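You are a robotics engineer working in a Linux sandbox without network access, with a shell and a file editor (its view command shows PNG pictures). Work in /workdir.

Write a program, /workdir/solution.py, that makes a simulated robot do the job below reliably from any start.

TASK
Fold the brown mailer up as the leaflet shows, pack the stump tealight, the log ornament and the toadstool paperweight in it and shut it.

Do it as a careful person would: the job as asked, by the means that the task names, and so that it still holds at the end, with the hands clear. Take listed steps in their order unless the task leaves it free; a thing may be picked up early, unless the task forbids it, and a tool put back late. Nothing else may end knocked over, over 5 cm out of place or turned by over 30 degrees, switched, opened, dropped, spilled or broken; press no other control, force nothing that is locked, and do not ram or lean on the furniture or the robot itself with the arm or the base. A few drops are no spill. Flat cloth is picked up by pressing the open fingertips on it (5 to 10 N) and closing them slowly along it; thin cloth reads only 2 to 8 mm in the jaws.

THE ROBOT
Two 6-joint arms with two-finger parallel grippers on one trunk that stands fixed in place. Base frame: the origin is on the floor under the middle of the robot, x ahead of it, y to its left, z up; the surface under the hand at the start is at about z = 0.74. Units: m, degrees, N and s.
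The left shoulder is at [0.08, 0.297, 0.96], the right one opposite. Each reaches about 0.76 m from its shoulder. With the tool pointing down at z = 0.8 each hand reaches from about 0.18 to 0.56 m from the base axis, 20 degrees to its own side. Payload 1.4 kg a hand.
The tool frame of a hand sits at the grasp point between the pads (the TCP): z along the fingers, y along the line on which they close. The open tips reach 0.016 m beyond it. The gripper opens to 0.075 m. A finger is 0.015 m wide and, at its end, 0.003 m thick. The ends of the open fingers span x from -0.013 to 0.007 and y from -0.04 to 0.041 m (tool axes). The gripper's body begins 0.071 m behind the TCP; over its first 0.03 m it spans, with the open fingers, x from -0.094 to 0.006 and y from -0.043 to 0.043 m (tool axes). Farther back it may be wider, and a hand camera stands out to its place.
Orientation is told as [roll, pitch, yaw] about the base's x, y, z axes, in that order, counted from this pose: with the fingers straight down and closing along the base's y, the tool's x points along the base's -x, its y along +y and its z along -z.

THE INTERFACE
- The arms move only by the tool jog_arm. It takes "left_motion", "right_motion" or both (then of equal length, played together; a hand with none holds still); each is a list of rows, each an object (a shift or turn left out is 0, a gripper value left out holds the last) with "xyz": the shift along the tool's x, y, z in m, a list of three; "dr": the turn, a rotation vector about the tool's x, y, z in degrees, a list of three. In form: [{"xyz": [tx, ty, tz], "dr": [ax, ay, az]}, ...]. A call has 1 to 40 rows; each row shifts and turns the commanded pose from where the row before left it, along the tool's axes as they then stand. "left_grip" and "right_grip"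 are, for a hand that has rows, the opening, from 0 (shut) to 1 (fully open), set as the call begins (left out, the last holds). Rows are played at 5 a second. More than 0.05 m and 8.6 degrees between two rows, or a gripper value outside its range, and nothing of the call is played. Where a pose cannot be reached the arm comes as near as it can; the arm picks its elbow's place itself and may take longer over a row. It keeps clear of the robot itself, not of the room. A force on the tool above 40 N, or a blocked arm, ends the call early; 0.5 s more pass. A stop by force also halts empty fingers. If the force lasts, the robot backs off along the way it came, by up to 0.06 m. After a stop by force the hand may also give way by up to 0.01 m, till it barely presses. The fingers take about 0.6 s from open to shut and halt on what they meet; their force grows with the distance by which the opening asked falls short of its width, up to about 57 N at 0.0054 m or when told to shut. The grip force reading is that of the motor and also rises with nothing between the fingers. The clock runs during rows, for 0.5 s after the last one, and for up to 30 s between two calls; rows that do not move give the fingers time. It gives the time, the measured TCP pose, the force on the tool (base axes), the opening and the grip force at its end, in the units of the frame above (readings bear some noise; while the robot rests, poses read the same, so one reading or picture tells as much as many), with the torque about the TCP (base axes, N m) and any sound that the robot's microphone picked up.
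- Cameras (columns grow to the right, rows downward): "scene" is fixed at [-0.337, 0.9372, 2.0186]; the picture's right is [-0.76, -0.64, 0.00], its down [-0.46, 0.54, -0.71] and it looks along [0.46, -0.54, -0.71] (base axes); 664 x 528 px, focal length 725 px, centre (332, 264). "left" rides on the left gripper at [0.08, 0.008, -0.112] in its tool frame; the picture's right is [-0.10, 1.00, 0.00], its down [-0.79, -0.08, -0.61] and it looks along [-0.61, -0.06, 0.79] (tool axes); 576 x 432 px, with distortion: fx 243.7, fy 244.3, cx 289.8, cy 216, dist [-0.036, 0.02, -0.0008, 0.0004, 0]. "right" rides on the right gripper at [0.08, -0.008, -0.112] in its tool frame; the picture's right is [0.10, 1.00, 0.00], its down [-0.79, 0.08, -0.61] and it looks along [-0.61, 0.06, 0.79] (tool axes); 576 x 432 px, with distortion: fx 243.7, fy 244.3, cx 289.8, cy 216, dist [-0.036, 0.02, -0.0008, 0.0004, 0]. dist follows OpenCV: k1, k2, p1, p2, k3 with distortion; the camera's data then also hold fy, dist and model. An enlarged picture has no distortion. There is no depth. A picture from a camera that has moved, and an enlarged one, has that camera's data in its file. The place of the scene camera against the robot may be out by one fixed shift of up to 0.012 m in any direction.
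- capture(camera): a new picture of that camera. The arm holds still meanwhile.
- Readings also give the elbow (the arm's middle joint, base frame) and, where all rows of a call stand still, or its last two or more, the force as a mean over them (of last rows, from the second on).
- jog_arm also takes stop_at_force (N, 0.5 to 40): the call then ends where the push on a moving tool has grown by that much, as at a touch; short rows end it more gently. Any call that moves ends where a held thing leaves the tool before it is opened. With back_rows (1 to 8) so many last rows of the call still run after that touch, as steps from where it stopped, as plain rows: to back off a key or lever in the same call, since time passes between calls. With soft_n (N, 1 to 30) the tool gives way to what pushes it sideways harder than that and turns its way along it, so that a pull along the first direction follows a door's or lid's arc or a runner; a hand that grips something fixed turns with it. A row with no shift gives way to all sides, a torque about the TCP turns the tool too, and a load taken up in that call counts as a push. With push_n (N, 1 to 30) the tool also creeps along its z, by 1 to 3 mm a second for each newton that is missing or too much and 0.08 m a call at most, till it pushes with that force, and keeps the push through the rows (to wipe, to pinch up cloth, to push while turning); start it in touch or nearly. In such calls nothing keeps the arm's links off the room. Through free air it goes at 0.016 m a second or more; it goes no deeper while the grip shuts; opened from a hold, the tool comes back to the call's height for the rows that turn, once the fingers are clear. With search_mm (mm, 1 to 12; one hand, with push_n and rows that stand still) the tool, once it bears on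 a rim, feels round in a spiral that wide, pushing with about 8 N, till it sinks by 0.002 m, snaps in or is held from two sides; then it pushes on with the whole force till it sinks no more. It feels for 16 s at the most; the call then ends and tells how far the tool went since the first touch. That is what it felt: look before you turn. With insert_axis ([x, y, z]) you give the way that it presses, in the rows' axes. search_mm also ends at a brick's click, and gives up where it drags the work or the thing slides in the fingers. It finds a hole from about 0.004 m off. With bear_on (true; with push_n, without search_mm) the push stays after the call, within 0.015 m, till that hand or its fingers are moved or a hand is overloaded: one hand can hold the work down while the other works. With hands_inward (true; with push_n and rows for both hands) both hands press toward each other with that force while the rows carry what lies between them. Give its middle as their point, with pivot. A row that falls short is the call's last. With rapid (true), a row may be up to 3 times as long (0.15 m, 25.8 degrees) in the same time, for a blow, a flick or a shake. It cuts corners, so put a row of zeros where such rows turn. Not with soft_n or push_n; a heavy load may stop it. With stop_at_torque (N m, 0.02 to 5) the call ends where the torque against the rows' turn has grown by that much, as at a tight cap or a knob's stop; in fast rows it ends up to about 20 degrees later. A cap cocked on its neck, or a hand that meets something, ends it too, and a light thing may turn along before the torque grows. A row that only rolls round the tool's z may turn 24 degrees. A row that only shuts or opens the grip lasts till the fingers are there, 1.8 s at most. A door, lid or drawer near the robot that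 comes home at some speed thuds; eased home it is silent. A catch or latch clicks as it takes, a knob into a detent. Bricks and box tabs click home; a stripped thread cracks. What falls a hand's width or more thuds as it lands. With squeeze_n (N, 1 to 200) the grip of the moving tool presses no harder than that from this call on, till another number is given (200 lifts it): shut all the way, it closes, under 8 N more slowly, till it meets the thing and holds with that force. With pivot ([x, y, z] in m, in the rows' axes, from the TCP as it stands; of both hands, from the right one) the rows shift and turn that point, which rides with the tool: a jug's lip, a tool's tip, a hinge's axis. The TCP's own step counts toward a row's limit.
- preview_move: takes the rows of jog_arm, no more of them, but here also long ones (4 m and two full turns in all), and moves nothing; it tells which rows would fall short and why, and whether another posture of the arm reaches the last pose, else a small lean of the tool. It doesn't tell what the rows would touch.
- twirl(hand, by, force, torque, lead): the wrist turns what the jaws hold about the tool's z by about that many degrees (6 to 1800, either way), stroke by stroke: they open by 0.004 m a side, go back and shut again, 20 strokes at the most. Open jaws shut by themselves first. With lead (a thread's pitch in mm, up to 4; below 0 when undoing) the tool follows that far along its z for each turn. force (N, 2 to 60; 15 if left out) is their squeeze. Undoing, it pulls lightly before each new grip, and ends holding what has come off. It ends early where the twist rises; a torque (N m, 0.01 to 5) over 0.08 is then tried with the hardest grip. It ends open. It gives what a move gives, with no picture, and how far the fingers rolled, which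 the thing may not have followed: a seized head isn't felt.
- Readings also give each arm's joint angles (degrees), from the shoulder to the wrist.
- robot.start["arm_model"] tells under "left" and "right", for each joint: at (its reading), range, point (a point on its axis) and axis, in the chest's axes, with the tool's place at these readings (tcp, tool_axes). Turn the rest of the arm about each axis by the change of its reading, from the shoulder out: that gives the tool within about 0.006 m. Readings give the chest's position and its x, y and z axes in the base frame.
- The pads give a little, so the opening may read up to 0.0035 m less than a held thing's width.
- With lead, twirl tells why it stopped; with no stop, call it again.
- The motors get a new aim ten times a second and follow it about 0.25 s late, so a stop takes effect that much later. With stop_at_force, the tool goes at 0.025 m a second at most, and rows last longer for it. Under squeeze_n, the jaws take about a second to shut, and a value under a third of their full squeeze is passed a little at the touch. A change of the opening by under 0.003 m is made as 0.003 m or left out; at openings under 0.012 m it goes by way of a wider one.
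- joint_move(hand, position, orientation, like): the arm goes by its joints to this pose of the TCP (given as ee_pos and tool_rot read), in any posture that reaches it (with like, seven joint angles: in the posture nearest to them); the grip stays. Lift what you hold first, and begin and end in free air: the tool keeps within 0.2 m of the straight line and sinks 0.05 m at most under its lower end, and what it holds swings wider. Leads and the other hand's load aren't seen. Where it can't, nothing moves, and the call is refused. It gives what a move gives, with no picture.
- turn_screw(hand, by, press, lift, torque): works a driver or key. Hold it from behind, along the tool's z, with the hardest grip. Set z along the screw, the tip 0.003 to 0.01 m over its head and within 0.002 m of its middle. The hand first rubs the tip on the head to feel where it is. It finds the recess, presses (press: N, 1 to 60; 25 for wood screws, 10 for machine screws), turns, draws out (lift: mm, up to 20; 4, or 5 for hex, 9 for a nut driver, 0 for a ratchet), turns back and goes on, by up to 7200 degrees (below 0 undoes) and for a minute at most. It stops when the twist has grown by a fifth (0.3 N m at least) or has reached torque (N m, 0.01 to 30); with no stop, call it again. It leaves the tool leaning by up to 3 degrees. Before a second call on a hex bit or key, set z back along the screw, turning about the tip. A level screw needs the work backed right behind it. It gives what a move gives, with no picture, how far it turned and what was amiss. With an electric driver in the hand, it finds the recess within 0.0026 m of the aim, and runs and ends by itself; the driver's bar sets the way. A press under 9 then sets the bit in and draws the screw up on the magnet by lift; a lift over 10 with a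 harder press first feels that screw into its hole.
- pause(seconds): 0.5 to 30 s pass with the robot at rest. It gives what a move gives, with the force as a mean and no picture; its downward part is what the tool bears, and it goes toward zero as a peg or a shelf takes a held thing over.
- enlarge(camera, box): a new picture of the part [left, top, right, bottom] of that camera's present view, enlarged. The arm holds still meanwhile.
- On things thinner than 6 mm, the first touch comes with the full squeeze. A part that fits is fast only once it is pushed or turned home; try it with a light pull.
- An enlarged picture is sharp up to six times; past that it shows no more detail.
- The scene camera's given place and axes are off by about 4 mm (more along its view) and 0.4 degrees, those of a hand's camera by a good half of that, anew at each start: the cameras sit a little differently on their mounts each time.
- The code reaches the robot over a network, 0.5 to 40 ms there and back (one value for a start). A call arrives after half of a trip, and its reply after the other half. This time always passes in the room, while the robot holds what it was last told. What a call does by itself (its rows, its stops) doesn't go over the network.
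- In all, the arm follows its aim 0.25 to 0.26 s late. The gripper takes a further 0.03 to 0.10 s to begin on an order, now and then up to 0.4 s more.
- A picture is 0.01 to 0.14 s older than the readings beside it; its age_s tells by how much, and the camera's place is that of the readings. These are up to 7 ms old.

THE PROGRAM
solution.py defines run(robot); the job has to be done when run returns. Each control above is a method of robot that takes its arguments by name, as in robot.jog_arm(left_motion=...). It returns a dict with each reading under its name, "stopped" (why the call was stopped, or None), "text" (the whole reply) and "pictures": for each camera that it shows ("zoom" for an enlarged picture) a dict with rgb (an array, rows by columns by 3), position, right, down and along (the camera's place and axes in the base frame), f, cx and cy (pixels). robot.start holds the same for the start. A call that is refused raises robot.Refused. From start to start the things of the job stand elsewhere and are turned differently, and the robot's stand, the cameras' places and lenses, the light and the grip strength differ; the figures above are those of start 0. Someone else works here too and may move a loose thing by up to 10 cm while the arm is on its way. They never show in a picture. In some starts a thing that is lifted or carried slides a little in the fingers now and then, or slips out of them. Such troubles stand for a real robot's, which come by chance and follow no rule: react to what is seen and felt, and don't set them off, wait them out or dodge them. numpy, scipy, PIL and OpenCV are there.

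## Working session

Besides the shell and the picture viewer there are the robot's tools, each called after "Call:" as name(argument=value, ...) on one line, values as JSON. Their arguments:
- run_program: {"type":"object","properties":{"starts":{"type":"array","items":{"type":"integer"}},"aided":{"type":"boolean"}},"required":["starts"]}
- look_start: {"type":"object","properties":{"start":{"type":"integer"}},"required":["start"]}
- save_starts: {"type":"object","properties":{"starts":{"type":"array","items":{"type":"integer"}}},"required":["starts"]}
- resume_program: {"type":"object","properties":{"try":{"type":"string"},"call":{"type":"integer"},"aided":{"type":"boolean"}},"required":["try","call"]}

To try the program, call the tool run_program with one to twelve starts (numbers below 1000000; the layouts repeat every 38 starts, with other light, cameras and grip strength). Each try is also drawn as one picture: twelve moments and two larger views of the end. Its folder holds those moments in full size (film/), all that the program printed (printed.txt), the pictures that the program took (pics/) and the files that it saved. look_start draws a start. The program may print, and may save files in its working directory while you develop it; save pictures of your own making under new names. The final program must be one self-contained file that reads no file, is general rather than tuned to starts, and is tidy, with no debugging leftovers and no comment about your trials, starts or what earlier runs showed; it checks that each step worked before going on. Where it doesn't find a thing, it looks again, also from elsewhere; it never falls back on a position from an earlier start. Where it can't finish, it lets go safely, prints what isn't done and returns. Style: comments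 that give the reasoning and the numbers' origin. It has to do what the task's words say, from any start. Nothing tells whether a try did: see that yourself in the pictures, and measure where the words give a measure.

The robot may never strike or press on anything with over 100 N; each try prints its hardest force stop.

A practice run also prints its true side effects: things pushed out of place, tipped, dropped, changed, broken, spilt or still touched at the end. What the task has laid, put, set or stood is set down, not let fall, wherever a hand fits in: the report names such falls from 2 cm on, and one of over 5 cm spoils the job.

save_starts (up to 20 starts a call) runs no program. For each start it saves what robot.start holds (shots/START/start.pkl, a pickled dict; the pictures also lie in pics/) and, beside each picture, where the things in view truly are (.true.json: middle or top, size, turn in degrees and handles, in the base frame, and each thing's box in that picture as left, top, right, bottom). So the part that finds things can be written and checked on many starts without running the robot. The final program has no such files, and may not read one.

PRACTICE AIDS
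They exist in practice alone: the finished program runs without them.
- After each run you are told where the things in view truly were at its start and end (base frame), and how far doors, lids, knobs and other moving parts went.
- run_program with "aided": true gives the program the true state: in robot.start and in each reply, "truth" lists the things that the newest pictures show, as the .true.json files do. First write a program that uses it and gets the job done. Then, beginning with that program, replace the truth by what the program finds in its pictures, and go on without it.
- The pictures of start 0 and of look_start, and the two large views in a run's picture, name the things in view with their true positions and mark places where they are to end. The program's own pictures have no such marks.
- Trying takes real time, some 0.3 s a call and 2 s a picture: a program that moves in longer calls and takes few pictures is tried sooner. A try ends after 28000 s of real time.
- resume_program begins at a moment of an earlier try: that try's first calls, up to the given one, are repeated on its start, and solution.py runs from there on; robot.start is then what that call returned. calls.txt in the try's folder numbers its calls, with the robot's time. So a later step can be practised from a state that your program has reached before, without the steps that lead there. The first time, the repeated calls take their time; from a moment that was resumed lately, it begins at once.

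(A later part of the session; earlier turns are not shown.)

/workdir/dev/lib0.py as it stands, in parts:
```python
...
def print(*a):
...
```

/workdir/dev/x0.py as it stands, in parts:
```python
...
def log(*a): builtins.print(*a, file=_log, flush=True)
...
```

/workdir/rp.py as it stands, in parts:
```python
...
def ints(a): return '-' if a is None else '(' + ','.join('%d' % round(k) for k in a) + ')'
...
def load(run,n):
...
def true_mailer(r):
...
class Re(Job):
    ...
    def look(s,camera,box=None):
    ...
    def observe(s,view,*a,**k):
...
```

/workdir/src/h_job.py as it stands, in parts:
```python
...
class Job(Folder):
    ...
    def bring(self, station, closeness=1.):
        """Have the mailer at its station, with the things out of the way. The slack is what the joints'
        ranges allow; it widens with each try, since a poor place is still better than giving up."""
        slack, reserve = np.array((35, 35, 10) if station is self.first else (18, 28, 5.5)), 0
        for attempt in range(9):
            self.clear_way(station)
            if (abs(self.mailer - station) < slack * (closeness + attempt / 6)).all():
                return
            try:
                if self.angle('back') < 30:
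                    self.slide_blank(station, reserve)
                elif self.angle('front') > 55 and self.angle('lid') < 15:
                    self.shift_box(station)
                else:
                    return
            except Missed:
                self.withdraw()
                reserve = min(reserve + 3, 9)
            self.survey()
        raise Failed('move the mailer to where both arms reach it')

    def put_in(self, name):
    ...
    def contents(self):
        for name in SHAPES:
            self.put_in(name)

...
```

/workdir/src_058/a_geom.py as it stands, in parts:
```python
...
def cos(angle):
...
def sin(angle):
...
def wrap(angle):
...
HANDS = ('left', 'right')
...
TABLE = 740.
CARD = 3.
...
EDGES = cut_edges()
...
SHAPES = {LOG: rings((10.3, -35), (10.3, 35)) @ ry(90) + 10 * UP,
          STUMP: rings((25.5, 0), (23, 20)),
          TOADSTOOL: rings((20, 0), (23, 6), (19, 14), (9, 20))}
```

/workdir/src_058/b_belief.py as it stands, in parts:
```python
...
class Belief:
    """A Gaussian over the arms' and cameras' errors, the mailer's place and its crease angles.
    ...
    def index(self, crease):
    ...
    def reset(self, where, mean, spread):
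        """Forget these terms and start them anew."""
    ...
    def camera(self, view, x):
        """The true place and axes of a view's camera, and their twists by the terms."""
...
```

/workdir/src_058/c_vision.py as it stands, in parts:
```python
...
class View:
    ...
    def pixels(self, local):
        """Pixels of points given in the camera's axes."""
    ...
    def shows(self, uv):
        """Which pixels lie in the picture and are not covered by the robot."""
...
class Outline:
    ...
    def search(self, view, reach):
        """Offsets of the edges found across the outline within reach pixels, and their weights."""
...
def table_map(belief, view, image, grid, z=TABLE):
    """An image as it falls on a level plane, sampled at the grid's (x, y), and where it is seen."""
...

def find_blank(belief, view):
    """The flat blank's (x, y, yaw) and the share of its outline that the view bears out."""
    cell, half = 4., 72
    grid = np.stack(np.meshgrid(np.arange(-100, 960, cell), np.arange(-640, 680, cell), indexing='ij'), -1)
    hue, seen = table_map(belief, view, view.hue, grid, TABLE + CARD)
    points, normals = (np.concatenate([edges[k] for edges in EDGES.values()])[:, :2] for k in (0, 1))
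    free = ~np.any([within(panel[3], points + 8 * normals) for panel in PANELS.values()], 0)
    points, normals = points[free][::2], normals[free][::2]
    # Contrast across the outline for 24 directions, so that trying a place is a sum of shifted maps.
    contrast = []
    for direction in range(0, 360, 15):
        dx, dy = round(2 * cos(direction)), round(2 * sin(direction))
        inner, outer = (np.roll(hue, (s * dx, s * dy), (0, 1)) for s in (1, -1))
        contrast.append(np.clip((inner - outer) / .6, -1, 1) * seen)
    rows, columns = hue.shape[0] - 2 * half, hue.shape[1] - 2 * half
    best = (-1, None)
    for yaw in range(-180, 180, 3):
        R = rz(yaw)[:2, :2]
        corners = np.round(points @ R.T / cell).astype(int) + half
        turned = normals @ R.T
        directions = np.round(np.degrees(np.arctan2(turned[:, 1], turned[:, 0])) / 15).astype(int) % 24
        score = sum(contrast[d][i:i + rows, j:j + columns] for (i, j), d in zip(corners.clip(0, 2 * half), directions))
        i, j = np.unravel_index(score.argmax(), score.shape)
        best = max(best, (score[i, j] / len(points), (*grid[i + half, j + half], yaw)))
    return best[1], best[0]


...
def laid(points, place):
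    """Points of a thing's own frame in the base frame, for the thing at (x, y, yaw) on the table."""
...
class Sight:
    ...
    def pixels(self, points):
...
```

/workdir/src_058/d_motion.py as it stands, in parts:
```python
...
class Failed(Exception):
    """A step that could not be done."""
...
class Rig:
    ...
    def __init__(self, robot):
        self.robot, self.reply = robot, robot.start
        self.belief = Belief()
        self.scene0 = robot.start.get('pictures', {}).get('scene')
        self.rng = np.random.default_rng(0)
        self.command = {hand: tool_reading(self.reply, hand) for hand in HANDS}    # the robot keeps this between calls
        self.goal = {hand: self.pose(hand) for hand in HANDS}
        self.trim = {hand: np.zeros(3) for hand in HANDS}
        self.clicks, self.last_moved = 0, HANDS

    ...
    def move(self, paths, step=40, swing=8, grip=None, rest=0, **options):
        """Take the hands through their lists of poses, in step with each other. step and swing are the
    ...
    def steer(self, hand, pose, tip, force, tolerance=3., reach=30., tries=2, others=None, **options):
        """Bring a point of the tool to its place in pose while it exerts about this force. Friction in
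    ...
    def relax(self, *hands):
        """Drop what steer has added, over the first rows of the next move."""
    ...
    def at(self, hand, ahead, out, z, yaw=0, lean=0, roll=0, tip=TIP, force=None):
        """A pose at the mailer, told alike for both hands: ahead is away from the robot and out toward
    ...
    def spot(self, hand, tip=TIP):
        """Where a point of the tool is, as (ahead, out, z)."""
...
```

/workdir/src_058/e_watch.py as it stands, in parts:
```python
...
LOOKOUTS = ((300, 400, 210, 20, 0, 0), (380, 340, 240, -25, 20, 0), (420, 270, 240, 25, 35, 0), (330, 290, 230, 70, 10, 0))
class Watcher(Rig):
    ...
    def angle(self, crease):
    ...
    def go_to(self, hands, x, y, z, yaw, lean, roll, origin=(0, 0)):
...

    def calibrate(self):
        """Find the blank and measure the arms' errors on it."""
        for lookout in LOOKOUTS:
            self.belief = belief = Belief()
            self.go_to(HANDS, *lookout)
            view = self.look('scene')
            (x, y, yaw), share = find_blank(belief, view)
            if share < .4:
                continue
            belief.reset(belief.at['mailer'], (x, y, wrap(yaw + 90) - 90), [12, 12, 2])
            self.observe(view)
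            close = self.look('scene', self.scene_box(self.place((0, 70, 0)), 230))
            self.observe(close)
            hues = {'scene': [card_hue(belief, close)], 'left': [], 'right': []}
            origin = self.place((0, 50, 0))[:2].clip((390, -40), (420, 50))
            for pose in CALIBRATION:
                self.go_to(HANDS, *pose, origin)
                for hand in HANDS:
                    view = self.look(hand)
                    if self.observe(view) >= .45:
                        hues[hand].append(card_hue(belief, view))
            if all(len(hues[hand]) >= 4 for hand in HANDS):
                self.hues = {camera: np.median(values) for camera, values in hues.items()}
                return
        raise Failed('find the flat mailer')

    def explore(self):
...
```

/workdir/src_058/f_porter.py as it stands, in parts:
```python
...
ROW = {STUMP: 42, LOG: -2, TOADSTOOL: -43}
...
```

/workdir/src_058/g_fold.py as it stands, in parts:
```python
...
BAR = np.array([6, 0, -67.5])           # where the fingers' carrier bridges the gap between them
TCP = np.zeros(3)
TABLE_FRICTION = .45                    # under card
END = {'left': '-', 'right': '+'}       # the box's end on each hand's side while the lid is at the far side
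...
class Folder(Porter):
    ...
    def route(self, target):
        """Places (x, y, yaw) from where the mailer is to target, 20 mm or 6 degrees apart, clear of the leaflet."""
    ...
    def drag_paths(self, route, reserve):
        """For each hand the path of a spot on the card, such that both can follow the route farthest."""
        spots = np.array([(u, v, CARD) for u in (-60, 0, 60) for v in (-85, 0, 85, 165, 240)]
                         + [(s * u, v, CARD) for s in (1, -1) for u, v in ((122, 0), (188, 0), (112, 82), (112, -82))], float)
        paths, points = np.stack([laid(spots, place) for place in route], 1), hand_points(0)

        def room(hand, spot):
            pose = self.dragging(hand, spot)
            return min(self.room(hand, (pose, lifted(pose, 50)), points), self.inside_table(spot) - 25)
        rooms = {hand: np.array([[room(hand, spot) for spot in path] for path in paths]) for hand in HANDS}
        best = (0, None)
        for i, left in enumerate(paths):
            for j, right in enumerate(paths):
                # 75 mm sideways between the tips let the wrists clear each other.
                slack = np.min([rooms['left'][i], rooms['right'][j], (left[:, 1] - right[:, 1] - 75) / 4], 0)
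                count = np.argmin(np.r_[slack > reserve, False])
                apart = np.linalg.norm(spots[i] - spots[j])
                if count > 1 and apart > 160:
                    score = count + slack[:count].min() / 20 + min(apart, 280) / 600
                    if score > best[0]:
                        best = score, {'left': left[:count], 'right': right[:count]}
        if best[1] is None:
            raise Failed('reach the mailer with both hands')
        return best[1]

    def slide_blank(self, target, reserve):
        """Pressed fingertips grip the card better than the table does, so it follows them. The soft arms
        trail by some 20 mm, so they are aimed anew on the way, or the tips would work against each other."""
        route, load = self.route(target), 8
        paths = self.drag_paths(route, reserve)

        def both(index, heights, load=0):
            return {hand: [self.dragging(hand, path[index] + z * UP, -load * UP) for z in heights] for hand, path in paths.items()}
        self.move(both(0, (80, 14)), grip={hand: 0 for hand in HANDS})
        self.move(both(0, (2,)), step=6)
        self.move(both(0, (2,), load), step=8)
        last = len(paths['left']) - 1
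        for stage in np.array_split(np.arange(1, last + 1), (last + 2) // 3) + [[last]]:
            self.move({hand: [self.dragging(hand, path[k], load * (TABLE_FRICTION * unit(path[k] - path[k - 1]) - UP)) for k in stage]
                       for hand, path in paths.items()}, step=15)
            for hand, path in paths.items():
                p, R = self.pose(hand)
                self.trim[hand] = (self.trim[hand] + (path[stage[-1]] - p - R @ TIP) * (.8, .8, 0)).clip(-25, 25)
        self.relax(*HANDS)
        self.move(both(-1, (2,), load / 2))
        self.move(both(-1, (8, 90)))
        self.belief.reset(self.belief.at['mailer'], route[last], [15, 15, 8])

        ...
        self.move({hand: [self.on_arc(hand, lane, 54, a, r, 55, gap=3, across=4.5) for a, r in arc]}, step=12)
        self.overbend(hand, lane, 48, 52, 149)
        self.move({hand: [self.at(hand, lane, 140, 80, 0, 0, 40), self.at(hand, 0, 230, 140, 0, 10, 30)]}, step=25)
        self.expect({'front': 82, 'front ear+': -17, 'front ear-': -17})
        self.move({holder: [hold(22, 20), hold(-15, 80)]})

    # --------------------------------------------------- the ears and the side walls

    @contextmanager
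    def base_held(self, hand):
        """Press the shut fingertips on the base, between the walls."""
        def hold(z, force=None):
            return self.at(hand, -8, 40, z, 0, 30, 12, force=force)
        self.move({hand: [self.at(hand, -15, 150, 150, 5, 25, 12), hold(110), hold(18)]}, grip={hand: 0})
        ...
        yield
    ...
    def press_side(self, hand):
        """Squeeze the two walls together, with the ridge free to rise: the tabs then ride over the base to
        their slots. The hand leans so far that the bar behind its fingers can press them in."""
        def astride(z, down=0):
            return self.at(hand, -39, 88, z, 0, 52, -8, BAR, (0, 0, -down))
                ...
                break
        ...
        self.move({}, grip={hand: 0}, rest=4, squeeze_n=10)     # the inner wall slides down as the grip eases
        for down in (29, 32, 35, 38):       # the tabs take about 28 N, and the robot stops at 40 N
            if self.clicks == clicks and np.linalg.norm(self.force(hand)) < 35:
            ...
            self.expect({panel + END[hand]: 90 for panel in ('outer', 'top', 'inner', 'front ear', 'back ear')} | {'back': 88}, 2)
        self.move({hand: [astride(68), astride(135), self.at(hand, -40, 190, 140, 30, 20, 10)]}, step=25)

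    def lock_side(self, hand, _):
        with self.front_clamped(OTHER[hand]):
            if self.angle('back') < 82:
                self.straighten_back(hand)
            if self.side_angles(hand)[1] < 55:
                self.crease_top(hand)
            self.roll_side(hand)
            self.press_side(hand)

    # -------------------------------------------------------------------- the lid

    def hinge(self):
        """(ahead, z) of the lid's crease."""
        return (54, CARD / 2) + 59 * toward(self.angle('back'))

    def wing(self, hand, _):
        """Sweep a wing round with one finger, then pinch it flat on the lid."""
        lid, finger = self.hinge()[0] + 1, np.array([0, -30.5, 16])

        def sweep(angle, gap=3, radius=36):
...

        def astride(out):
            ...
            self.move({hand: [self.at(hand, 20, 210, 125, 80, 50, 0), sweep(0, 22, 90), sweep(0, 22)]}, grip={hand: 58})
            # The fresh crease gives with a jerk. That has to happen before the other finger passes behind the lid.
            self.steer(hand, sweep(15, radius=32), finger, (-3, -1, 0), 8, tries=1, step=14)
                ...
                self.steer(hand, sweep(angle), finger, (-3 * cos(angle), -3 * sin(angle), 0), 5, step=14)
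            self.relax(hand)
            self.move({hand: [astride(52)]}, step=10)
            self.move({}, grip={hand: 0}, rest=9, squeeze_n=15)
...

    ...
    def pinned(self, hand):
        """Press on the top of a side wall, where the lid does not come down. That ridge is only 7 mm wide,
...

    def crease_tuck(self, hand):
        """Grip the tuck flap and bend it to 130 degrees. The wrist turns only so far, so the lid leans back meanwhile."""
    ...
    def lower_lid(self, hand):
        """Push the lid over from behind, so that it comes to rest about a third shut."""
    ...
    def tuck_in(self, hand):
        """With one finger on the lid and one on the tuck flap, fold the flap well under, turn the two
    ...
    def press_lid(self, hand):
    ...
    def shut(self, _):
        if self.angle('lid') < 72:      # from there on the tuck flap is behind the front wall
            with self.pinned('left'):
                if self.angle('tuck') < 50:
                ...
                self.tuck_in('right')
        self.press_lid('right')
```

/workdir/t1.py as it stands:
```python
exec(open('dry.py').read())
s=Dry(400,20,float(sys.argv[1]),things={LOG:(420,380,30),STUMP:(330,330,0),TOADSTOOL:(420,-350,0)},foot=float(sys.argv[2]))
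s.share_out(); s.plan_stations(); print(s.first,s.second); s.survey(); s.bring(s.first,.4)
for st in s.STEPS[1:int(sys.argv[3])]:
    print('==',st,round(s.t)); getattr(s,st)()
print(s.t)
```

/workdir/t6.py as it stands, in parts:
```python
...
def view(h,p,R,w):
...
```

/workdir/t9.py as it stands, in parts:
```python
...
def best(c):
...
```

View /workdir/runs/058_start31/film.png

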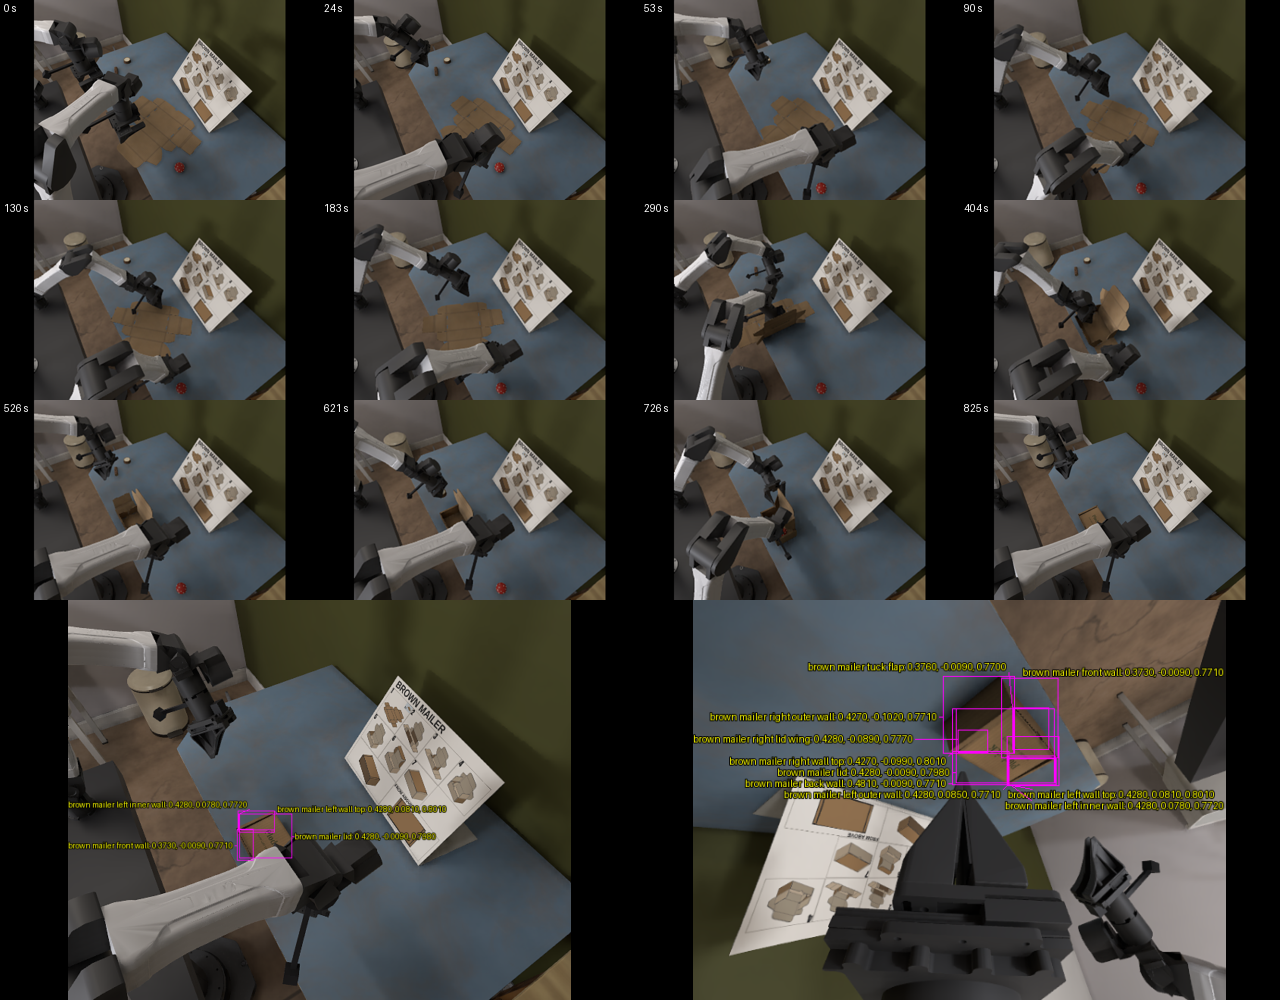

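```bash
cd /workdir; C() { cut -c1-200 | sed -E 's/^ +[0-9]+s //; s/(fe|be)[+-]:[0-9]+ //g; s/ \(the readings.*//; s/w0.0 //g; s/slide_blank/sb/; s/; the commanded.*//'; }; grep -B4 -A1 -m1 '^!! #79' runs/058_start2/log.txt | C;  grep -B2 -A1 -m1 '^!! #102' runs/058_start5/log.txt | C; grep -B4 -A1 -m1 '^!! #88' runs/058_start20/log.txt | C; grep slide_blank runs/058_start29/log.txt | C; python3 - <<'E'
import glob,re
for d in sorted(glob.glob('runs/058_start*')):
    out=[];cur=''
    for l in open(d+'/log.txt'):
        if 'heard' in l and 'click' in l: cur+='CC'
        if l.startswith('!! #') and '40 N' in l and cur: cur+='STOP'
        m=re.search(r'press_side:(\d+) (.) \S+>\((\S+)\) F\((\S+)\) w(\S+)(.*)',l)
        if m:
            e='+' if m[2]=='R' else '-'
            t=re.search(r't\%s:(\d+)'%e,m[6]); F=list(map(int,m[4].split(',')))
            if not cur: cur=m[2]+m[1]+' '
            if F[2]<-12: cur+='[%d t%s]'%(-F[2],t[1])
        elif cur and not l.startswith('!!'): out.append(cur); cur=''
    print(d[9:],' '.join(out))
E
```

```text
SEE 73  0.73 0.70 0.65 card98 (537,-44,-252) moved (0,0,0)  | err 
sb:76 L (85,0,17)>(85,-1,21) F(-1,2,-1) R (-165,60,17)>(-164,61,19) F(0,0,-1) |  (540,-48,108,0)
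sb:77 L (85,0,5)>(84,-1,9) F(0,0,-1) R (-165,60,5)>(-164,61,7) F(0,0,-1) |  (540,-48,108,0)
sb:78 L (53,36,-58)>(84,1,6) F(4,-3,-9) R (-189,66,-15)>(-167,63,3) F(1,-1,-9) |  (539,-48,108,0)
!! #79 jog_arm 7 stopped in row 7 (left hand): the arm was blocked (hand on something outside)
sb:81 L (64,38,12)>(63,37,12) F(2,-1,0) R (-168,76,6)>(-168,75,6) F(0,2,0) |  (520,-38,117,0)
sb:100 L (-85,60,5)>(-83,61,7) F(-1,0,-1) R (240,0,5)>(241,-1,9) F(0,0,0) |  (431,27,-107,0)
sb:101 L (-110,69,-16)>(-86,63,3) F(0,-1,-8) R (205,31,-59)>(241,2,5) F(2,-3,-10) |  (431,27,-107,0)
!! #102 jog_arm 7 stopped in row 7 (right hand): the arm was blocked (hand on something outside)
sb:104 L (-77,76,6)>(-77,76,6) F(0,0,0) R (229,58,10)>(227,57,9) F(2,-1,-1) |  (424,25,-119,0)
sb:84 L (240,0,5)>(241,0,11) F(0,-1,-1) R (0,188,5)>(2,187,8) F(0,0,0) |  (405,87,-84,0)
sb:85 L (200,19,-50)>(238,1,3) F(5,-2,-10) R (-25,202,-19)>(-1,191,2) F(0,1,-8) |  (405,87,-84,0)
sb:86 L (174,80,-58)>(229,45,3) F(-2,3,-7) R (51,223,-17)>(41,204,2) F(4,0,-8) |  (401,80,-74,0)
sb:87 L (129,110,-52)>(189,91,3) F(-5,3,-7) R (91,218,-21)>(102,207,3) F(4,0,-5) |  (391,62,-58,0)
!! #88 jog_arm 6 stopped in row 5 (right hand): the force on the tool passed its limit at 40 N
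sb:90 L (168,103,14)>(168,103,15) F(-1,0,0) R (133,201,5)>(133,201,5) F(0,0,0) |  (379,47,-49,0)
sb:66 L (240,0,17)>(241,1,20) F(0,0,-2) R (0,188,17)>(1,188,21) F(3,1,-1) |  (401,-56,-80,0)
sb:67 L (240,0,5)>(240,1,8) F(2,-1,-1) R (0,188,5)>(1,188,9) F(1,0,0) |  (401,-56,-80,0)
sb:68 L (203,31,-60)>(239,3,1) F(4,-3,-9) R (-20,192,-14)>(-3,189,3) F(1,-1,-7) |  (401,-56,-80,0)
sb:69 L (186,124,-64)>(234,75,1) F(-4,4,-7) R (52,177,-12)>(51,174,4) F(2,-1,-4) |  (400,-43,-67,0)
sb:70 L (148,185,-55)>(201,149,0) F(-3,3,-6) R (90,141,-20)>(105,145,4) F(3,-3,-7) |  (394,-33,-51,0)
sb:71 L (100,232,-40)>(151,206,0) F(-4,2,-8) R (119,94,-29)>(149,102,4) F(1,-3,-7) |  (388,-29,-35,0)
sb:72 L (43,265,-25)>(87,244,0) F(-6,2,-6) R (139,39,-37)>(178,47,4) F(5,-2,-8) |  (383,-31,-19,0)
sb:73 L (-3,278,-20)>(37,259,0) F(-4,3,-6) R (144,1,-42)>(186,6,5) F(0,-3,-5) |  (380,-32,-8,0)
sb:74 L (-3,278,-20)>(36,260,0) F(-3,1,-6) R (144,1,-42)>(186,6,5) F(0,-2,-6) |  (379,-32,-8,0)
sb:75 L (33,267,-4)>(39,262,2) F(4,0,-1) R (164,15,-23)>(188,9,6) F(1,1,-4) |  (379,-32,-8,0)
sb:76 L (41,261,93)>(39,261,89) F(-1,0,1) R (186,8,93)>(185,10,89) F(0,0,0) |  (379,-32,-8,0)
sb:81 L (0,240,17)>(1,240,18) F(1,0,-2) R (0,85,17)>(2,85,20) F(2,0,-2) |  (379,-32,-8,0)
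sb:82 L (0,240,5)>(1,240,7) F(0,0,0) R (0,85,5)>(1,84,8) F(-1,-1,-1) |  (379,-32,-8,0)
sb:83 L (-21,247,-14)>(-3,242,1) F(2,1,-7) R (-18,103,-14)>(0,87,4) F(-1,0,-6) |  (379,-32,-8,0)
sb:84 L (-65,241,-20)>(-13,243,0) F(-4,-1,-8) R (38,95,-10)>(11,87,3) F(6,-2,-10) |  (382,-31,-6,0)
sb:85 L (-65,241,-20)>(-17,242,0) F(-2,-1,-7) R (38,95,-10)>(19,85,3) F(6,-3,-10) |  (387,-30,-4,0)
sb:86 L (-27,243,-4)>(-14,243,1) F(1,2,-3) R (21,91,-6)>(17,84,4) F(2,-2,-7) |  (387,-30,-4,0)
sb:87 L (-17,240,93)>(-19,241,89) F(-1,1,1) R (30,82,93)>(27,81,92) F(0,0,1) |  (387,-30,-4,0)
start15 R242 [28 t68][28 t69][31 t70]CC[28 t82] L272 [28 t70]CC[24 t84]
start2 R313 [29 t70][29 t70][30 t71]CCSTOP L346 [26 t69][25 t69][28 t69]CC[28 t84]
start20 R283 [28 t68]CC[24 t83] L311 [26 t69]CC[25 t82]
start26 R238 [28 t68][25 t73][27 t73][29 t74][31 t75][33 t78] R263 [30 t67][25 t74][26 t75][29 t76][32 t78][33 t79]CC L295 [30 t70]CC[25 t84]
start29 R243 [27 t68]CC[26 t82] L271 [31 t68]CC[26 t85]
start3 R258 [30 t70]CC[26 t80] L286 [30 t71]CCSTOP
start31 R355 [30 t68]CC[27 t81] L383 [30 t69]CCSTOP
start5 R300 [28 t68]CC[26 t81] L328 [29 t70]CC[26 t85]
start6 
start7 R260 [28 t69]CC[24 t84] L288 [25 t69][25 t70]CC[26 t91]
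```

```bash
cd /workdir; for s in 3 7 ; do grep -B1 -A1 "catch_edge" runs/058_start$s/log.txt | grep -E "start_walls|catch" | cut -c1-130| sed -E "s/^ +[0-9]+s /$s /"; done; ./G 058_start29 'MARK wings' 20 | grep "^wing" | cut -c1-90; grep -c . runs/058_start6/log.txt; ls runs/058_start6/view*; python3 vm.py 4 .5 $(ls runs/058_start6/view* | sed -E 's/runs\/(.*)\/view0*([0-9]+).pkl/\1:\2/')
```

```text
3 catch_edge:89 L (-28,107,16)>(-25,106,19) F(-1,0,-1) w25.0 |  (347,24,-178,0)
3 catch_edge:90 L (-30,110,2)>(-29,109,6) F(1,-2,-5) w25.0 |  (347,24,-178,0)
3 catch_edge:91 L (-17,57,25)>(-27,97,7) F(-1,-10,-1) w26.0 |  (347,24,-178,0)
3 start_walls:92 L (-28,8,133)>(-31,18,132) F(3,-2,0) w25.0 | base:6 B:6 (347,24,-178,6)
3 catch_edge:112 L (-28,107,16)>(-25,107,18) F(-1,0,-1) w25.0 | base:7 B:7 (351,25,-178,7)
3 catch_edge:113 L (-30,110,1)>(-27,108,6) F(1,-2,-2) w25.0 | base:3 B:3 (351,25,-178,3)
3 catch_edge:114 L (-16,52,27)>(-26,94,7) F(1,-10,1) w25.7 | base:3 B:3 (351,25,-178,3)
3 start_walls:115 L (-28,6,132)>(-26,31,115) F(0,-5,4) w25.5 | base:38 F:35 B:37 t+:-10 (351,14,-178,38)
3 catch_edge:207 L (0,212,16)>(0,213,17) F(2,0,-2) w25.0 | F:63 B:62 fe+:89 be+:84 fe-:89 be-:89 (420,3,-91,0)
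3 catch_edge:208 L (-2,213,0)>(-1,213,5) F(1,0,-3) w25.0 | F:63 B:62 fe+:89 be+:84 fe-:89 be-:89 (420,3,-91,0)
3 catch_edge:209 L (-4,160,16)>(-2,200,6) F(-1,-9,1) w25.7 | F:63 B:62 fe+:89 be+:84 fe-:89 be-:89 (420,3,-91,0)
3 catch_edge:225 R (0,212,16)>(1,211,18) F(1,1,0) w25.0 | F:64 B:62 fe+:89 be+:84 fe-:89 be-:89 o-:45 t-:17 i-:7 (420,3,-91,0
3 catch_edge:226 R (-2,213,0)>(-1,212,4) F(-1,0,-3) w25.0 | F:64 B:62 fe+:89 be+:84 fe-:89 be-:89 o-:45 t-:17 i-:7 (420,3,-91
3 catch_edge:227 R (-3,161,17)>(-1,199,5) F(1,-9,-1) w25.7 | F:64 B:62 fe+:89 be+:84 fe-:89 be-:89 o-:45 t-:17 i-:7 (420,3,-9
7 catch_edge:89 L (-28,107,16)>(-25,108,18) F(0,0,-1) w25.0 |  (363,34,-178,0)
7 catch_edge:90 L (-30,110,1)>(-28,110,6) F(1,-2,-7) w24.8 |  (363,34,-178,0)
7 catch_edge:91 L (-19,58,23)>(-25,96,7) F(-2,-8,0) w25.8 |  (363,34,-178,0)
7 start_walls:92 L (-28,8,133)>(-27,14,132) F(2,-1,0) w25.0 | base:5 B:5 (363,35,-178,5)
7 catch_edge:112 L (-28,107,16)>(-27,106,18) F(0,-1,-1) w25.0 | base:6 B:6 (363,35,-178,6)
7 catch_edge:113 L (-30,110,2)>(-28,108,6) F(2,-1,-3) w25.0 | base:3 B:3 (363,35,-178,3)
7 catch_edge:114 L (-18,53,26)>(-26,93,8) F(-2,-8,1) w25.8 | base:3 B:3 (363,35,-178,3)
7 start_walls:115 L (-28,6,131)>(-29,32,114) F(0,-5,5) w25.4 | base:34 F:43 B:33 t+:-3 (363,26,-178,34)
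7 catch_edge:209 L (0,212,16)>(1,212,16) F(1,0,-1) w25.0 | F:71 B:62 fe+:86 be+:85 fe-:88 be-:89 (429,2,-90,0)
7 catch_edge:210 L (-2,213,0)>(-1,213,6) F(1,-1,-3) w24.8 | F:71 B:62 fe+:86 be+:85 fe-:88 be-:89 (429,2,-90,0)
7 catch_edge:211 L (-4,160,16)>(-2,199,7) F(0,-9,-1) w25.6 | F:71 B:62 fe+:86 be+:85 fe-:88 be-:89 (429,2,-90,0)
7 catch_edge:227 R (0,212,16)>(2,213,20) F(1,0,-1) w25.0 | F:71 B:62 be+:85 fe-:88 be-:89 o-:44 t-:6 i-:27 (429,2,-90,0)
7 catch_edge:228 R (-2,213,0)>(-1,213,4) F(1,0,0) w25.0 | F:71 B:62 fe+:86 fe-:88 be-:89 o-:44 t-:6 i-:27 (429,2,-90,0)
7 catch_edge:229 R (-3,161,16)>(0,199,6) F(-2,-10,1) w25.6 | F:71 B:62 fe+:86 fe-:88 be-:89 o-:44 t-:6 i-:27 (429,2,-90,0)
wing:354 R (109,116,101)>(107,117,96) F(-2,0,0) w57.5 (436,1,-90,0)
wing:355 R (67,106,98)>(76,113,96) F(-3,-1,-1) w57.5 w+:11 (436,1,-90,1)
wing:356 R (48,93,99)>(63,108,95) F(-5,-4,1) w57.3 w+:30 (436,1,-90,1)
wing:357 R (48,93,99)>(61,103,95) F(0,-1,1) w57.5 w+:42 (436,1,-90,1)
wing:358 R (48,93,99)>(65,103,103) F(1,-3,1) w57.5 base:2 w+:35 (436,1,-90,2)
wing:359 R (46,84,104)>(67,96,105) F(-3,-5,1) w57.5 lid:4 w+:40 (436,1,-90,1)
wing:360 R (46,84,104)>(63,93,106) F(-6,-4,1) w57.3 base:2 lid:5 w+:53 (436,1,-90,2)
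wing:361 R (46,84,104)>(42,87,101) F(-2,-1,0) w57.5 lid:2 w+:85 (436,1,-90,1)
wing:362 R (52,67,106)>(35,62,104) F(-4,-1,2) w57.5 w+:56 (436,1,-90,0)
wing:363 R (52,67,106)>(50,71,108) F(3,0,0) w57.5 lid:-2 w+:47 (436,1,-90,0)
wing:364 R (52,67,106)>(51,73,101) F(3,1,-1) w57.5 w+:44 (436,1,-90,0)
wing:365 R (63,56,108)>(61,67,102) F(-3,0,1) w57.5 lid:-3 w+:36 (436,1,-90,0)
wing:366 R (63,56,108)>(58,58,99) F(-1,0,0) w57.5 w+:38 (436,1,-90,0)
wing:367 R (54,52,102)>(53,54,99) F(-2,0,0) w57.5 w+:40 (436,1,-90,0)
wing:368 R (54,52,102)>(49,54,97) F(0,0,0) w33.8 lid:2 w+:30 (437,1,-90,1)
13
runs/058_start6/view004.pkl
runs/058_start6/view006.pkl
runs/058_start6/view008.pkl
runs/058_start6/view010.pkl
```

View /workdir/v/a.png

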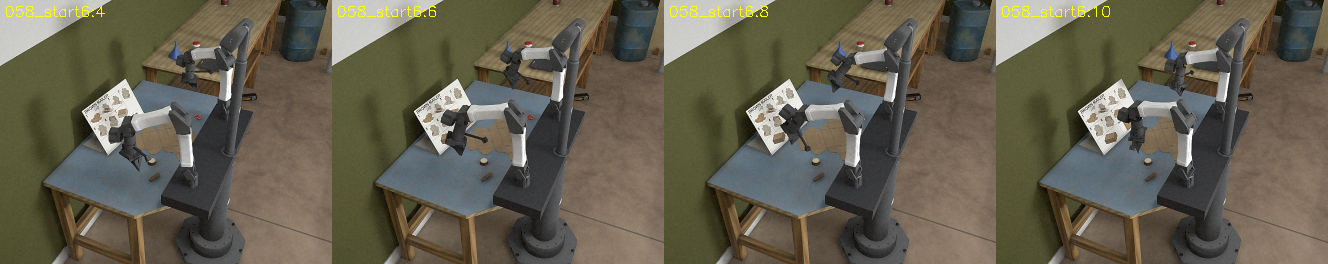

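```bash
cd /workdir; sed -n 60,72p src/c_vision.py; sed -n 186,197p src/c_vision.py; sed -n 1,25p rp.py; cat t_find.py | head -30
```

```text
        """Which pixels lie in the picture and are not covered by the robot."""
        inside = (uv > 3).all(-1) & (uv[..., 0] < self.width - 4) & (uv[..., 1] < self.height - 4)
        return inside & (self.lookup(self.hidden, uv) == 0)

    def lookup(self, image, uv):
        return image[(uv[..., 1] + .5).astype(int).clip(0, self.height - 1),
                     (uv[..., 0] + .5).astype(int).clip(0, self.width - 1)]


def card_hits(placed, c, points, skip):
    """Along the rays from c through the points (at 1), the nearest hit on a panel other than skip."""
    nearest = np.full(len(points), np.inf)
    for name, (R, t, _) in placed.items():
            weight = support / (1.2 * tolerance) ** 2
            information = prior + J.T @ (J * weight[:, None])
            step = np.linalg.solve(information, J.T @ (weight * offset) + prior @ (belief.x - x))
        x = x + step
    return x, np.linalg.inv(information), outline, support


def table_map(belief, view, image, grid, z=TABLE):
    """An image as it falls on a level plane, sampled at the grid's (x, y), and where it is seen."""
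    c, R, _ = belief.camera(view, belief.x)
    local = (np.dstack([grid, np.full(grid.shape[:2], z)]) - c) @ R
    uv = view.pixels(local).astype(np.float32)
"""Replay of saved views."""
import sys,glob,pickle,re,builtins,time,os
for f in sorted(glob.glob('/workdir/src/*.py')): exec(open(f).read())
np.set_printoptions(precision=1,suppress=True,linewidth=200)
def ints(a): return '-' if a is None else '(' + ','.join('%d' % round(k) for k in a) + ')'
def abbr(k): return k.replace('front ear', 'fe').replace('back ear', 'be').replace('outer', 'o').replace('inner', 'i').replace('top', 't').replace('wing', 'w').replace('front', 'F').replace('back', 'B')
FULL={abbr(k):k for k in CREASES}
def short(d, lim=1.5): return ' '.join('%s%d' % (abbr(k) + ':', round(d[k])) for k in CREASES if k in d and abs(d[k]) > lim)
def load(run,n):
    d=pickle.load(open('%s/view%03d.pkl'%(run,n),'rb')); v=View.__new__(View); v.__dict__.update(d['view']); v.rgb=cv2.imdecode(v.rgb,cv2.IMREAD_UNCHANGED)
    colour=v.rgb.astype(np.float32); v.warmth=colour[...,0]-colour[...,2]; sm=cv2.GaussianBlur(colour,(0,0),1.5)+4; v.hue=np.log(sm[...,0]/sm[...,2]); v.call=n
    return v,d
def true_mailer(r):
    for t in r.get('truth', []):
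        if t['name'] == 'brown mailer': return np.array([t['centre'][0] * 1000, t['centre'][1] * 1000, t['yaw'], t['tilt']])
class Re(Job):
    def __init__(s,run,n):
        s.run=run; s.n=n; v,d=load(run,n); st=pickle.loads(d['state']); s.belief=Belief(); s.belief.__dict__.update(st.pop('belief')); s.__dict__.update(st); s.reply=d['reply']; s.truth=d['angles']; s.tt=d['things']; s.shares=''; s.tm=true_mailer(d['reply'])
    def scene_box(s,*a): return None
    def look(s,camera,box=None):
        v,d=load(s.run,s.n); assert v.name==camera,(v.name,camera); s.n+=1; s.truth=d['angles']; s.tt=d['things']; return v
    def observe(s,view,*a,**k):
        sh=super().observe(view,*a,**k); s.shares+=' %.2f'%sh; return sh
def sees(run):
    """(call, hands, doubtful names) of each measure"""
import pickle,time,sys
for f in('a_geom','b_belief','c_vision'): exec(open(f'src/{f}.py').read())
from rect import truth
from fit0 import mpose
np.set_printoptions(precision=2,suppress=True,linewidth=200)
for s in range(38):
    S=pickle.load(open(f'shots/{s}/start.pkl','rb')); b=Belief(); t=time.time()
    v=View('scene',S['pictures']['scene'],S); p,sc=find_blank(b,v); M,c=mpose(truth(s).values()); yaw=np.degrees(np.arctan2(M[1,0],M[0,0]))
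    print(s,'%.2f'%sc,np.round([p[0]-c[0],p[1]-c[1],wrap(p[2]-yaw)]),np.round([*c[:2],yaw]),end=' | ' if s%2==0 else '\n')
print(time.time()-t, {tuple(np.round(pickle.load(open(f'shots/{s}/start.pkl','rb'))['chest position'],3)) for s in range(38)})
```

```bash
cd /workdir; cat > t11.py <<'E'
exec(open('rp.py').read())
for run in sorted(glob.glob('runs/058_start*')):
    o=[]
    for n in ((4,6,8,10) if run.endswith('t6') else (4,)):
        v,d=load(run,n); t=true_mailer(d['reply']); p,sc=find_blank(Belief(),v)
        b=Belief(); c,R,_=b.camera(v,b.x)
        if t is None: o.append('%.2f ?'%sc); continue
        pts=laid(np.concatenate([e[0] for e in EDGES.values()]),t); vis=v.shows(v.pixels((pts-c)@R)).mean()
        o.append('%.2f vis%.2f err%s'%(sc,vis,ints([p[0]-t[0],p[1]-t[1],wrap(p[2]-t[2])])))
    print(run[9:],*o,sep=' | ')
E
python3 t11.py; python3 t_find.py 2>&1 | sed -E 's/\.//2g' | awk '{print}' | cut -c1-110 | tr -s ' ' | head -20
```

```text
start15 | 0.95 vis1.00 err(-7,7,0)
start2 | 0.40 vis0.39 err(-8,16,0)
start20 | 0.24 vis0.47 err(-13,1,3)
start26 | 0.93 vis1.00 err(-1,-14,1)
start29 | 0.30 vis0.41 err(-13,4,-1)
start3 | 0.63 vis0.70 err(9,4,1)
start31 | 0.78 vis1.00 err(12,9,-1)
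start5 | 0.34 vis0.41 err(1,1,-1)
start6 | 0.17 vis0.32 err(13,-24,-1) | 0.28 vis0.47 err(13,-20,-1) | 0.21 vis0.42 err(13,-20,-1) | 0.19 vis0.43 err(13,-20,-1)
start7 | 0.63 vis1.00 err(-11,1,1)
0 0.63 [-0 -5 -0] [444 121 -66] | 1 070 [16 -6 0] [ 456 78 -111]
2 0.88 [-8 16 0] [540 -48 108] | 3 082 [9 4 1] [ 379 -120 -118]
4 0.40 [13 -1 0] [323 85 -30] | 5 068 [ 1 -3 -1] [ 431 27 -107]
6 0.42 [ 17 -20 -1] [ 319 -148 -53] | 7 031 [-7 5 -2] [ 275 159 -118]
8 0.85 [3 1 0] [365 35 -84] | 9 071 [ 10 -10 2] [ 374 22 -131]
10 0.49 [-7 -1 1] [ 339 117 -109] | 11 096 [-1 3 0] [405 141 -96]
12 0.43 [ 19 -14 -1] [417 -58 55] | 13 043 [13 -8 1] [343 92 -70]
14 0.64 [-12 -8 -1] [548 44 70] | 15 082 [-7 7 0] [ 475 193 -102]
16 0.78 [ 9 -6 -2] [ 343 -22 -115] | 17 071 [ 5 -7 1] [407 131 176]
18 0.85 [ 0 -1 -1] [336 93 -68] | 19 063 [-11 -3 -0] [323 -65 -18]
20 0.76 [-17 1 -0] [405 87 -84] | 21 082 [ -3 -12 -0] [ 415 24 -123]
22 0.79 [ 5 4 -1] [ 407 4 -101] | 23 093 [ 6 13 0] [426 35 129]
24 0.67 [7 1 1] [289 87 -91] | 25 069 [-3 4 -1] [375 24 -74]
26 0.93 [ -1 -14 1] [385 50 -97] | 27 066 [-2 2 -1] [350 102 -80]
28 0.73 [-9 2 -0] [481 62 -60] | 29 060 [-13 4 -1] [401 -56 -80]
30 0.39 [-19 -7 -1] [455 11 -68] | 31 063 [ 8 9 -1] [568 -49 106]
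32 0.22 [-111 -23 -102] [447 39 24] | 33 089 [ -6 -11 1] [298 -93 -82]
34 0.55 [ -6 -11 1] [386 -25 74] | 35 062 [-8 -5 -1] [392 73 -35]
36 0.79 [-9 7 -1] [ 349 -83 -101] | 37 089 [-0 1 -1] [ 472 135 -149]
0.2441573143005371 {(npfloat64(00), npfloat64(-00), npfloat64(096))}
```

```bash
cd /workdir; cat > ed.py <<'E'
def sub(f,a,b):
    s=open('src/'+f).read(); assert s.count(a)==1,(f,a,s.count(a)); open('src/'+f,'w').write(s.replace(a,b))
def between(f,a,b,new):
    s=open('src/'+f).read(); i=s.index(a); j=s.index(b,i) if b else len(s); open('src/'+f,'w').write(s[:i]+new+s[j:])
E
python3 - <<'E'
exec(open('ed.py').read())
f='c_vision.py'
between(f,'def find_blank(','    points, normals = (np.concatenate','''def find_blank(belief, views):
    """The share of the flat blank's outline that these views bear out between them, and its (x, y, yaw)."""
    cell, half = 4., 72
    grid = np.stack(np.meshgrid(np.arange(-100, 960, cell), np.arange(-640, 680, cell), indexing='ij'), -1)
    hues, seen = map(np.array, zip(*(table_map(belief, view, view.hue, grid, TABLE + CARD) for view in views)))
''')
between(f,"        inner, outer = (np.roll(hue,","    best = (-1, None)",'''        inner, outer = (np.roll(hues, (s * dx, s * dy), (1, 2)) for s in (1, -1))
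        contrast.append((np.clip((inner - outer) / .6, -1, 1) * seen).sum(0) / seen.sum(0).clip(1))
    rows, columns = grid.shape[0] - 2 * half, grid.shape[1] - 2 * half
''')
sub(f,"    return best[1], best[0]\n","    return best\n")
f='e_watch.py'
between(f,'    def calibrate(self):',"            close = self.look('scene'",'''    def blank_places(self):
        """Places where the flat blank seems to lie. The arms hide other parts of it from the scene camera
        at each lookout, so those pictures are pooled; if that fails, the hands' cameras look."""
        scenes = []
        for lookout in LOOKOUTS:
            self.go_to(HANDS, *lookout)
            scenes.append(self.look('scene'))
            share, place = find_blank(self.belief, scenes)
            if share > .4 or lookout is LOOKOUTS[-1]:
                yield place
        for lookout in LOOKOUTS:
            self.go_to(HANDS, *lookout)
            yield max(find_blank(self.belief, [self.look(hand)]) for hand in HANDS)[1]

    def calibrate(self):
        """Find the blank and measure the arms' errors on it."""
        for x, y, yaw in self.blank_places():
            belief = self.belief
            belief.reset(belief.at['mailer'], (x, y, wrap(yaw + 90) - 90), [12, 12, 2])
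            self.observe(self.look('scene'))
''')
sub(f,'''                return
        raise Failed('find the flat mailer')''','''                return
            self.belief = Belief()
        raise Failed('find the flat mailer')''')
f='g_fold.py'
sub(f,"for v in (-85, 0, 85, 165, 240)]","for v in (-70, 0, 85, 165, 228)]")
sub(f,"((122, 0), (188, 0), (112, 82), (112, -82))","((122, 0), (165, 0), (100, 75), (100, -75))")
sub(f,"route, load = self.route(target), 8\n","route, load = self.route(target)[:9], 5       # a tip creeps over the card by up to 6 mm a step\n")
sub(f,"for down in (29, 32, 35, 38): ","for down in range(28, 39, 2): ")
sub(f,'''            self.press_side(hand)

''','''            if self.press_side(hand):
                self.press_ridge(hand)      # the tabs click while the wall's top is still 10 degrees short
                self.leave_ridge(hand)

''')
sub(f,'''self.at(hand, -40, 190, 140, 30, 20, 10)]}, step=25)
''','''self.at(hand, -40, 190, 140, 30, 20, 10)]}, step=25)
        return self.clicks > clicks

    def on_ridge(self, hand, out, z, force=None):
        return self.at(hand, 0, out, z, 0, 20, 60, UPPER_TIP, force)

    def press_ridge(self, hand):
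        """Press on the top of a side wall. That ridge is only 7 mm wide, so the lower finger first feels
        for the wall's outer face, which sets the upper one right."""
        self.move({hand: [self.at(hand, -10, 175, 120, 0, 20, 45), self.on_ridge(hand, 106, 80)]}, grip={hand: 12})
        self.steer(hand, self.on_ridge(hand, 97, 67), UPPER_TIP, (0, 0, 0), 2, step=10)
        self.move({hand: [self.on_ridge(hand, 86, 67), self.on_ridge(hand, 86, 57)]}, step=5)
        self.move({hand: [self.on_ridge(hand, 88, 62, (0, -3, -22))]}, step=7, swing=3)
        if self.spot(hand, UPPER_TIP)[2] < 52:
            raise Missed

    def leave_ridge(self, hand):
        self.relax(hand)
        self.move({hand: [self.on_ridge(hand, 90, 64), self.on_ridge(hand, 98, 70)]}, step=12)
        self.move({hand: [self.on_ridge(hand, 140, 105), self.at(hand, -10, 175, 130, 0, 20, 40)]})
''')
sub(f,"can press them in.\"\"\"","can press them in.\n        Returns whether they clicked.\"\"\"")
sub(f,"TCP = np.zeros(3)\n","UPPER_TIP = np.array([0, -6, 17])       # the inner fingertip, with the fingers 12 mm open\nTCP = np.zeros(3)\n")
between(f,"    @contextmanager\n    def pinned(","    def crease_tuck","")
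between(f,"            with self.pinned('left'):","        self.press_lid('right')","""            self.press_ridge('left')    # holds the box where the lid does not come down
            if self.angle('tuck') < 50:
                self.crease_tuck('right')
            if self.angle('lid') < 25:
                self.lower_lid('right')
            self.tuck_in('right')
            self.leave_ridge('left')
""")
between(f,"            # The fresh crease gives with a jerk.","            self.relax(hand)\n            self.move({hand: [astride(52)]}",'''            for angle in (15, 48, 75, 105, 128):
                if angle > 90:          # the push has turned inward, and the aim ahead would take the finger off the wing
                    self.trim[hand][0] = 0
                self.steer(hand, sweep(angle), finger, (-3.5 * cos(angle), -3.5 * sin(angle), 0), 5, tries=3, step=14)
''')
sub('h_job.py',"        for name in SHAPES:\n            self.put_in(name)","        for name in ROW:\n            self.put_in(name)")
E
sed -i 's/p,sc=find_blank(b,v)/sc,p=find_blank(b,[v])/' t_find.py
cat > t11.py <<'E'
exec(open('rp.py').read())
run='runs/058_start6'; vs=[load(run,n)[0] for n in (4,6,8,10)]
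for k in range(1,5): print(find_blank(Belief(),vs[:k]))
for run in sorted(glob.glob('runs/058_start*')):
    if run.endswith('t6'): continue
    L=open(run+'/log.txt').read(); n=int(re.search(r'SEE (\d+)',L)[1]); o=[]
    fs=[int(f[-7:-4]) for f in sorted(glob.glob(run+'/view*')) if int(f[-7:-4])<n][-12:]
    for k in range(0,12,3):
        (a,d),(b,_)=load(run,fs[k+1]),load(run,fs[k+2]); sc,p=max(find_blank(Belief(),[v]) for v in (a,b)); t=true_mailer(load(run,fs[k])[1]['reply'])
        o.append('%.2f%s'%(sc,'?' if t is None else ints([p[0]-t[0],p[1]-t[1],wrap(p[2]-t[2])])))
    print(run[9:],*o)
E
python3 t11.py;  python3 t1.py -110 700 8 2>&1 | grep -E "joint|arms|j5|rror|ridge|slide|^[0-9]"; python3 t1.py 108 800 2 2>&1 | grep -E "joint|arms|j5|rror|ridge|slide|^[0-9]"
```

```text
(np.float64(0.17433800639462274), (np.float64(332.0), np.float64(-172.0), -54))
(np.float64(0.29303013905882835), (np.float64(332.0), np.float64(-168.0), -54))
(np.float64(0.3005375391843482), (np.float64(332.0), np.float64(-168.0), -54))
(np.float64(0.3134505800982444), (np.float64(336.0), np.float64(-168.0), -54))
start15 0.72(5,-13,0) 0.62(1,-5,0) 0.62(-3,-5,0) 0.54(-11,-1,3)
start2 0.53(-12,0,0) 0.56(-8,4,0) 0.35(-16,0,0) 0.52(-4,4,3)
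start20 0.53(15,-11,3) 0.48(-9,1,0) 0.34(27,-7,3) 0.48(11,17,-3)
start26 0.52(-13,10,1) 0.33(-21,18,1) 0.26(-33,14,-2) 0.57(-17,-2,1)
start29 0.58(-9,0,2) 0.49(-13,-16,2) 0.32(-25,-8,2) 0.55(-13,4,2)
start3 0.74(9,4,-2) 0.50(1,8,-2) 0.41(9,8,-2) 0.63(9,4,-2)
start31 0.29(16,17,2) 0.32(20,17,-1) 0.23(56,9,-7) 0.31(-32,-23,-1)
start5 0.44(-15,13,-1) 0.45(-7,13,-4) 0.35(21,13,-4) 0.48(29,5,-4)
start7 0.69(5,5,-2) 0.34(9,29,-5) 0.29(-7,17,-2) 0.70(-11,13,-2)
overbend:219 arms 36 (1 plate/j5)
541.4999999999983
overbend:219 arms 36 (1 j5/plate)
158.9999999999999
```

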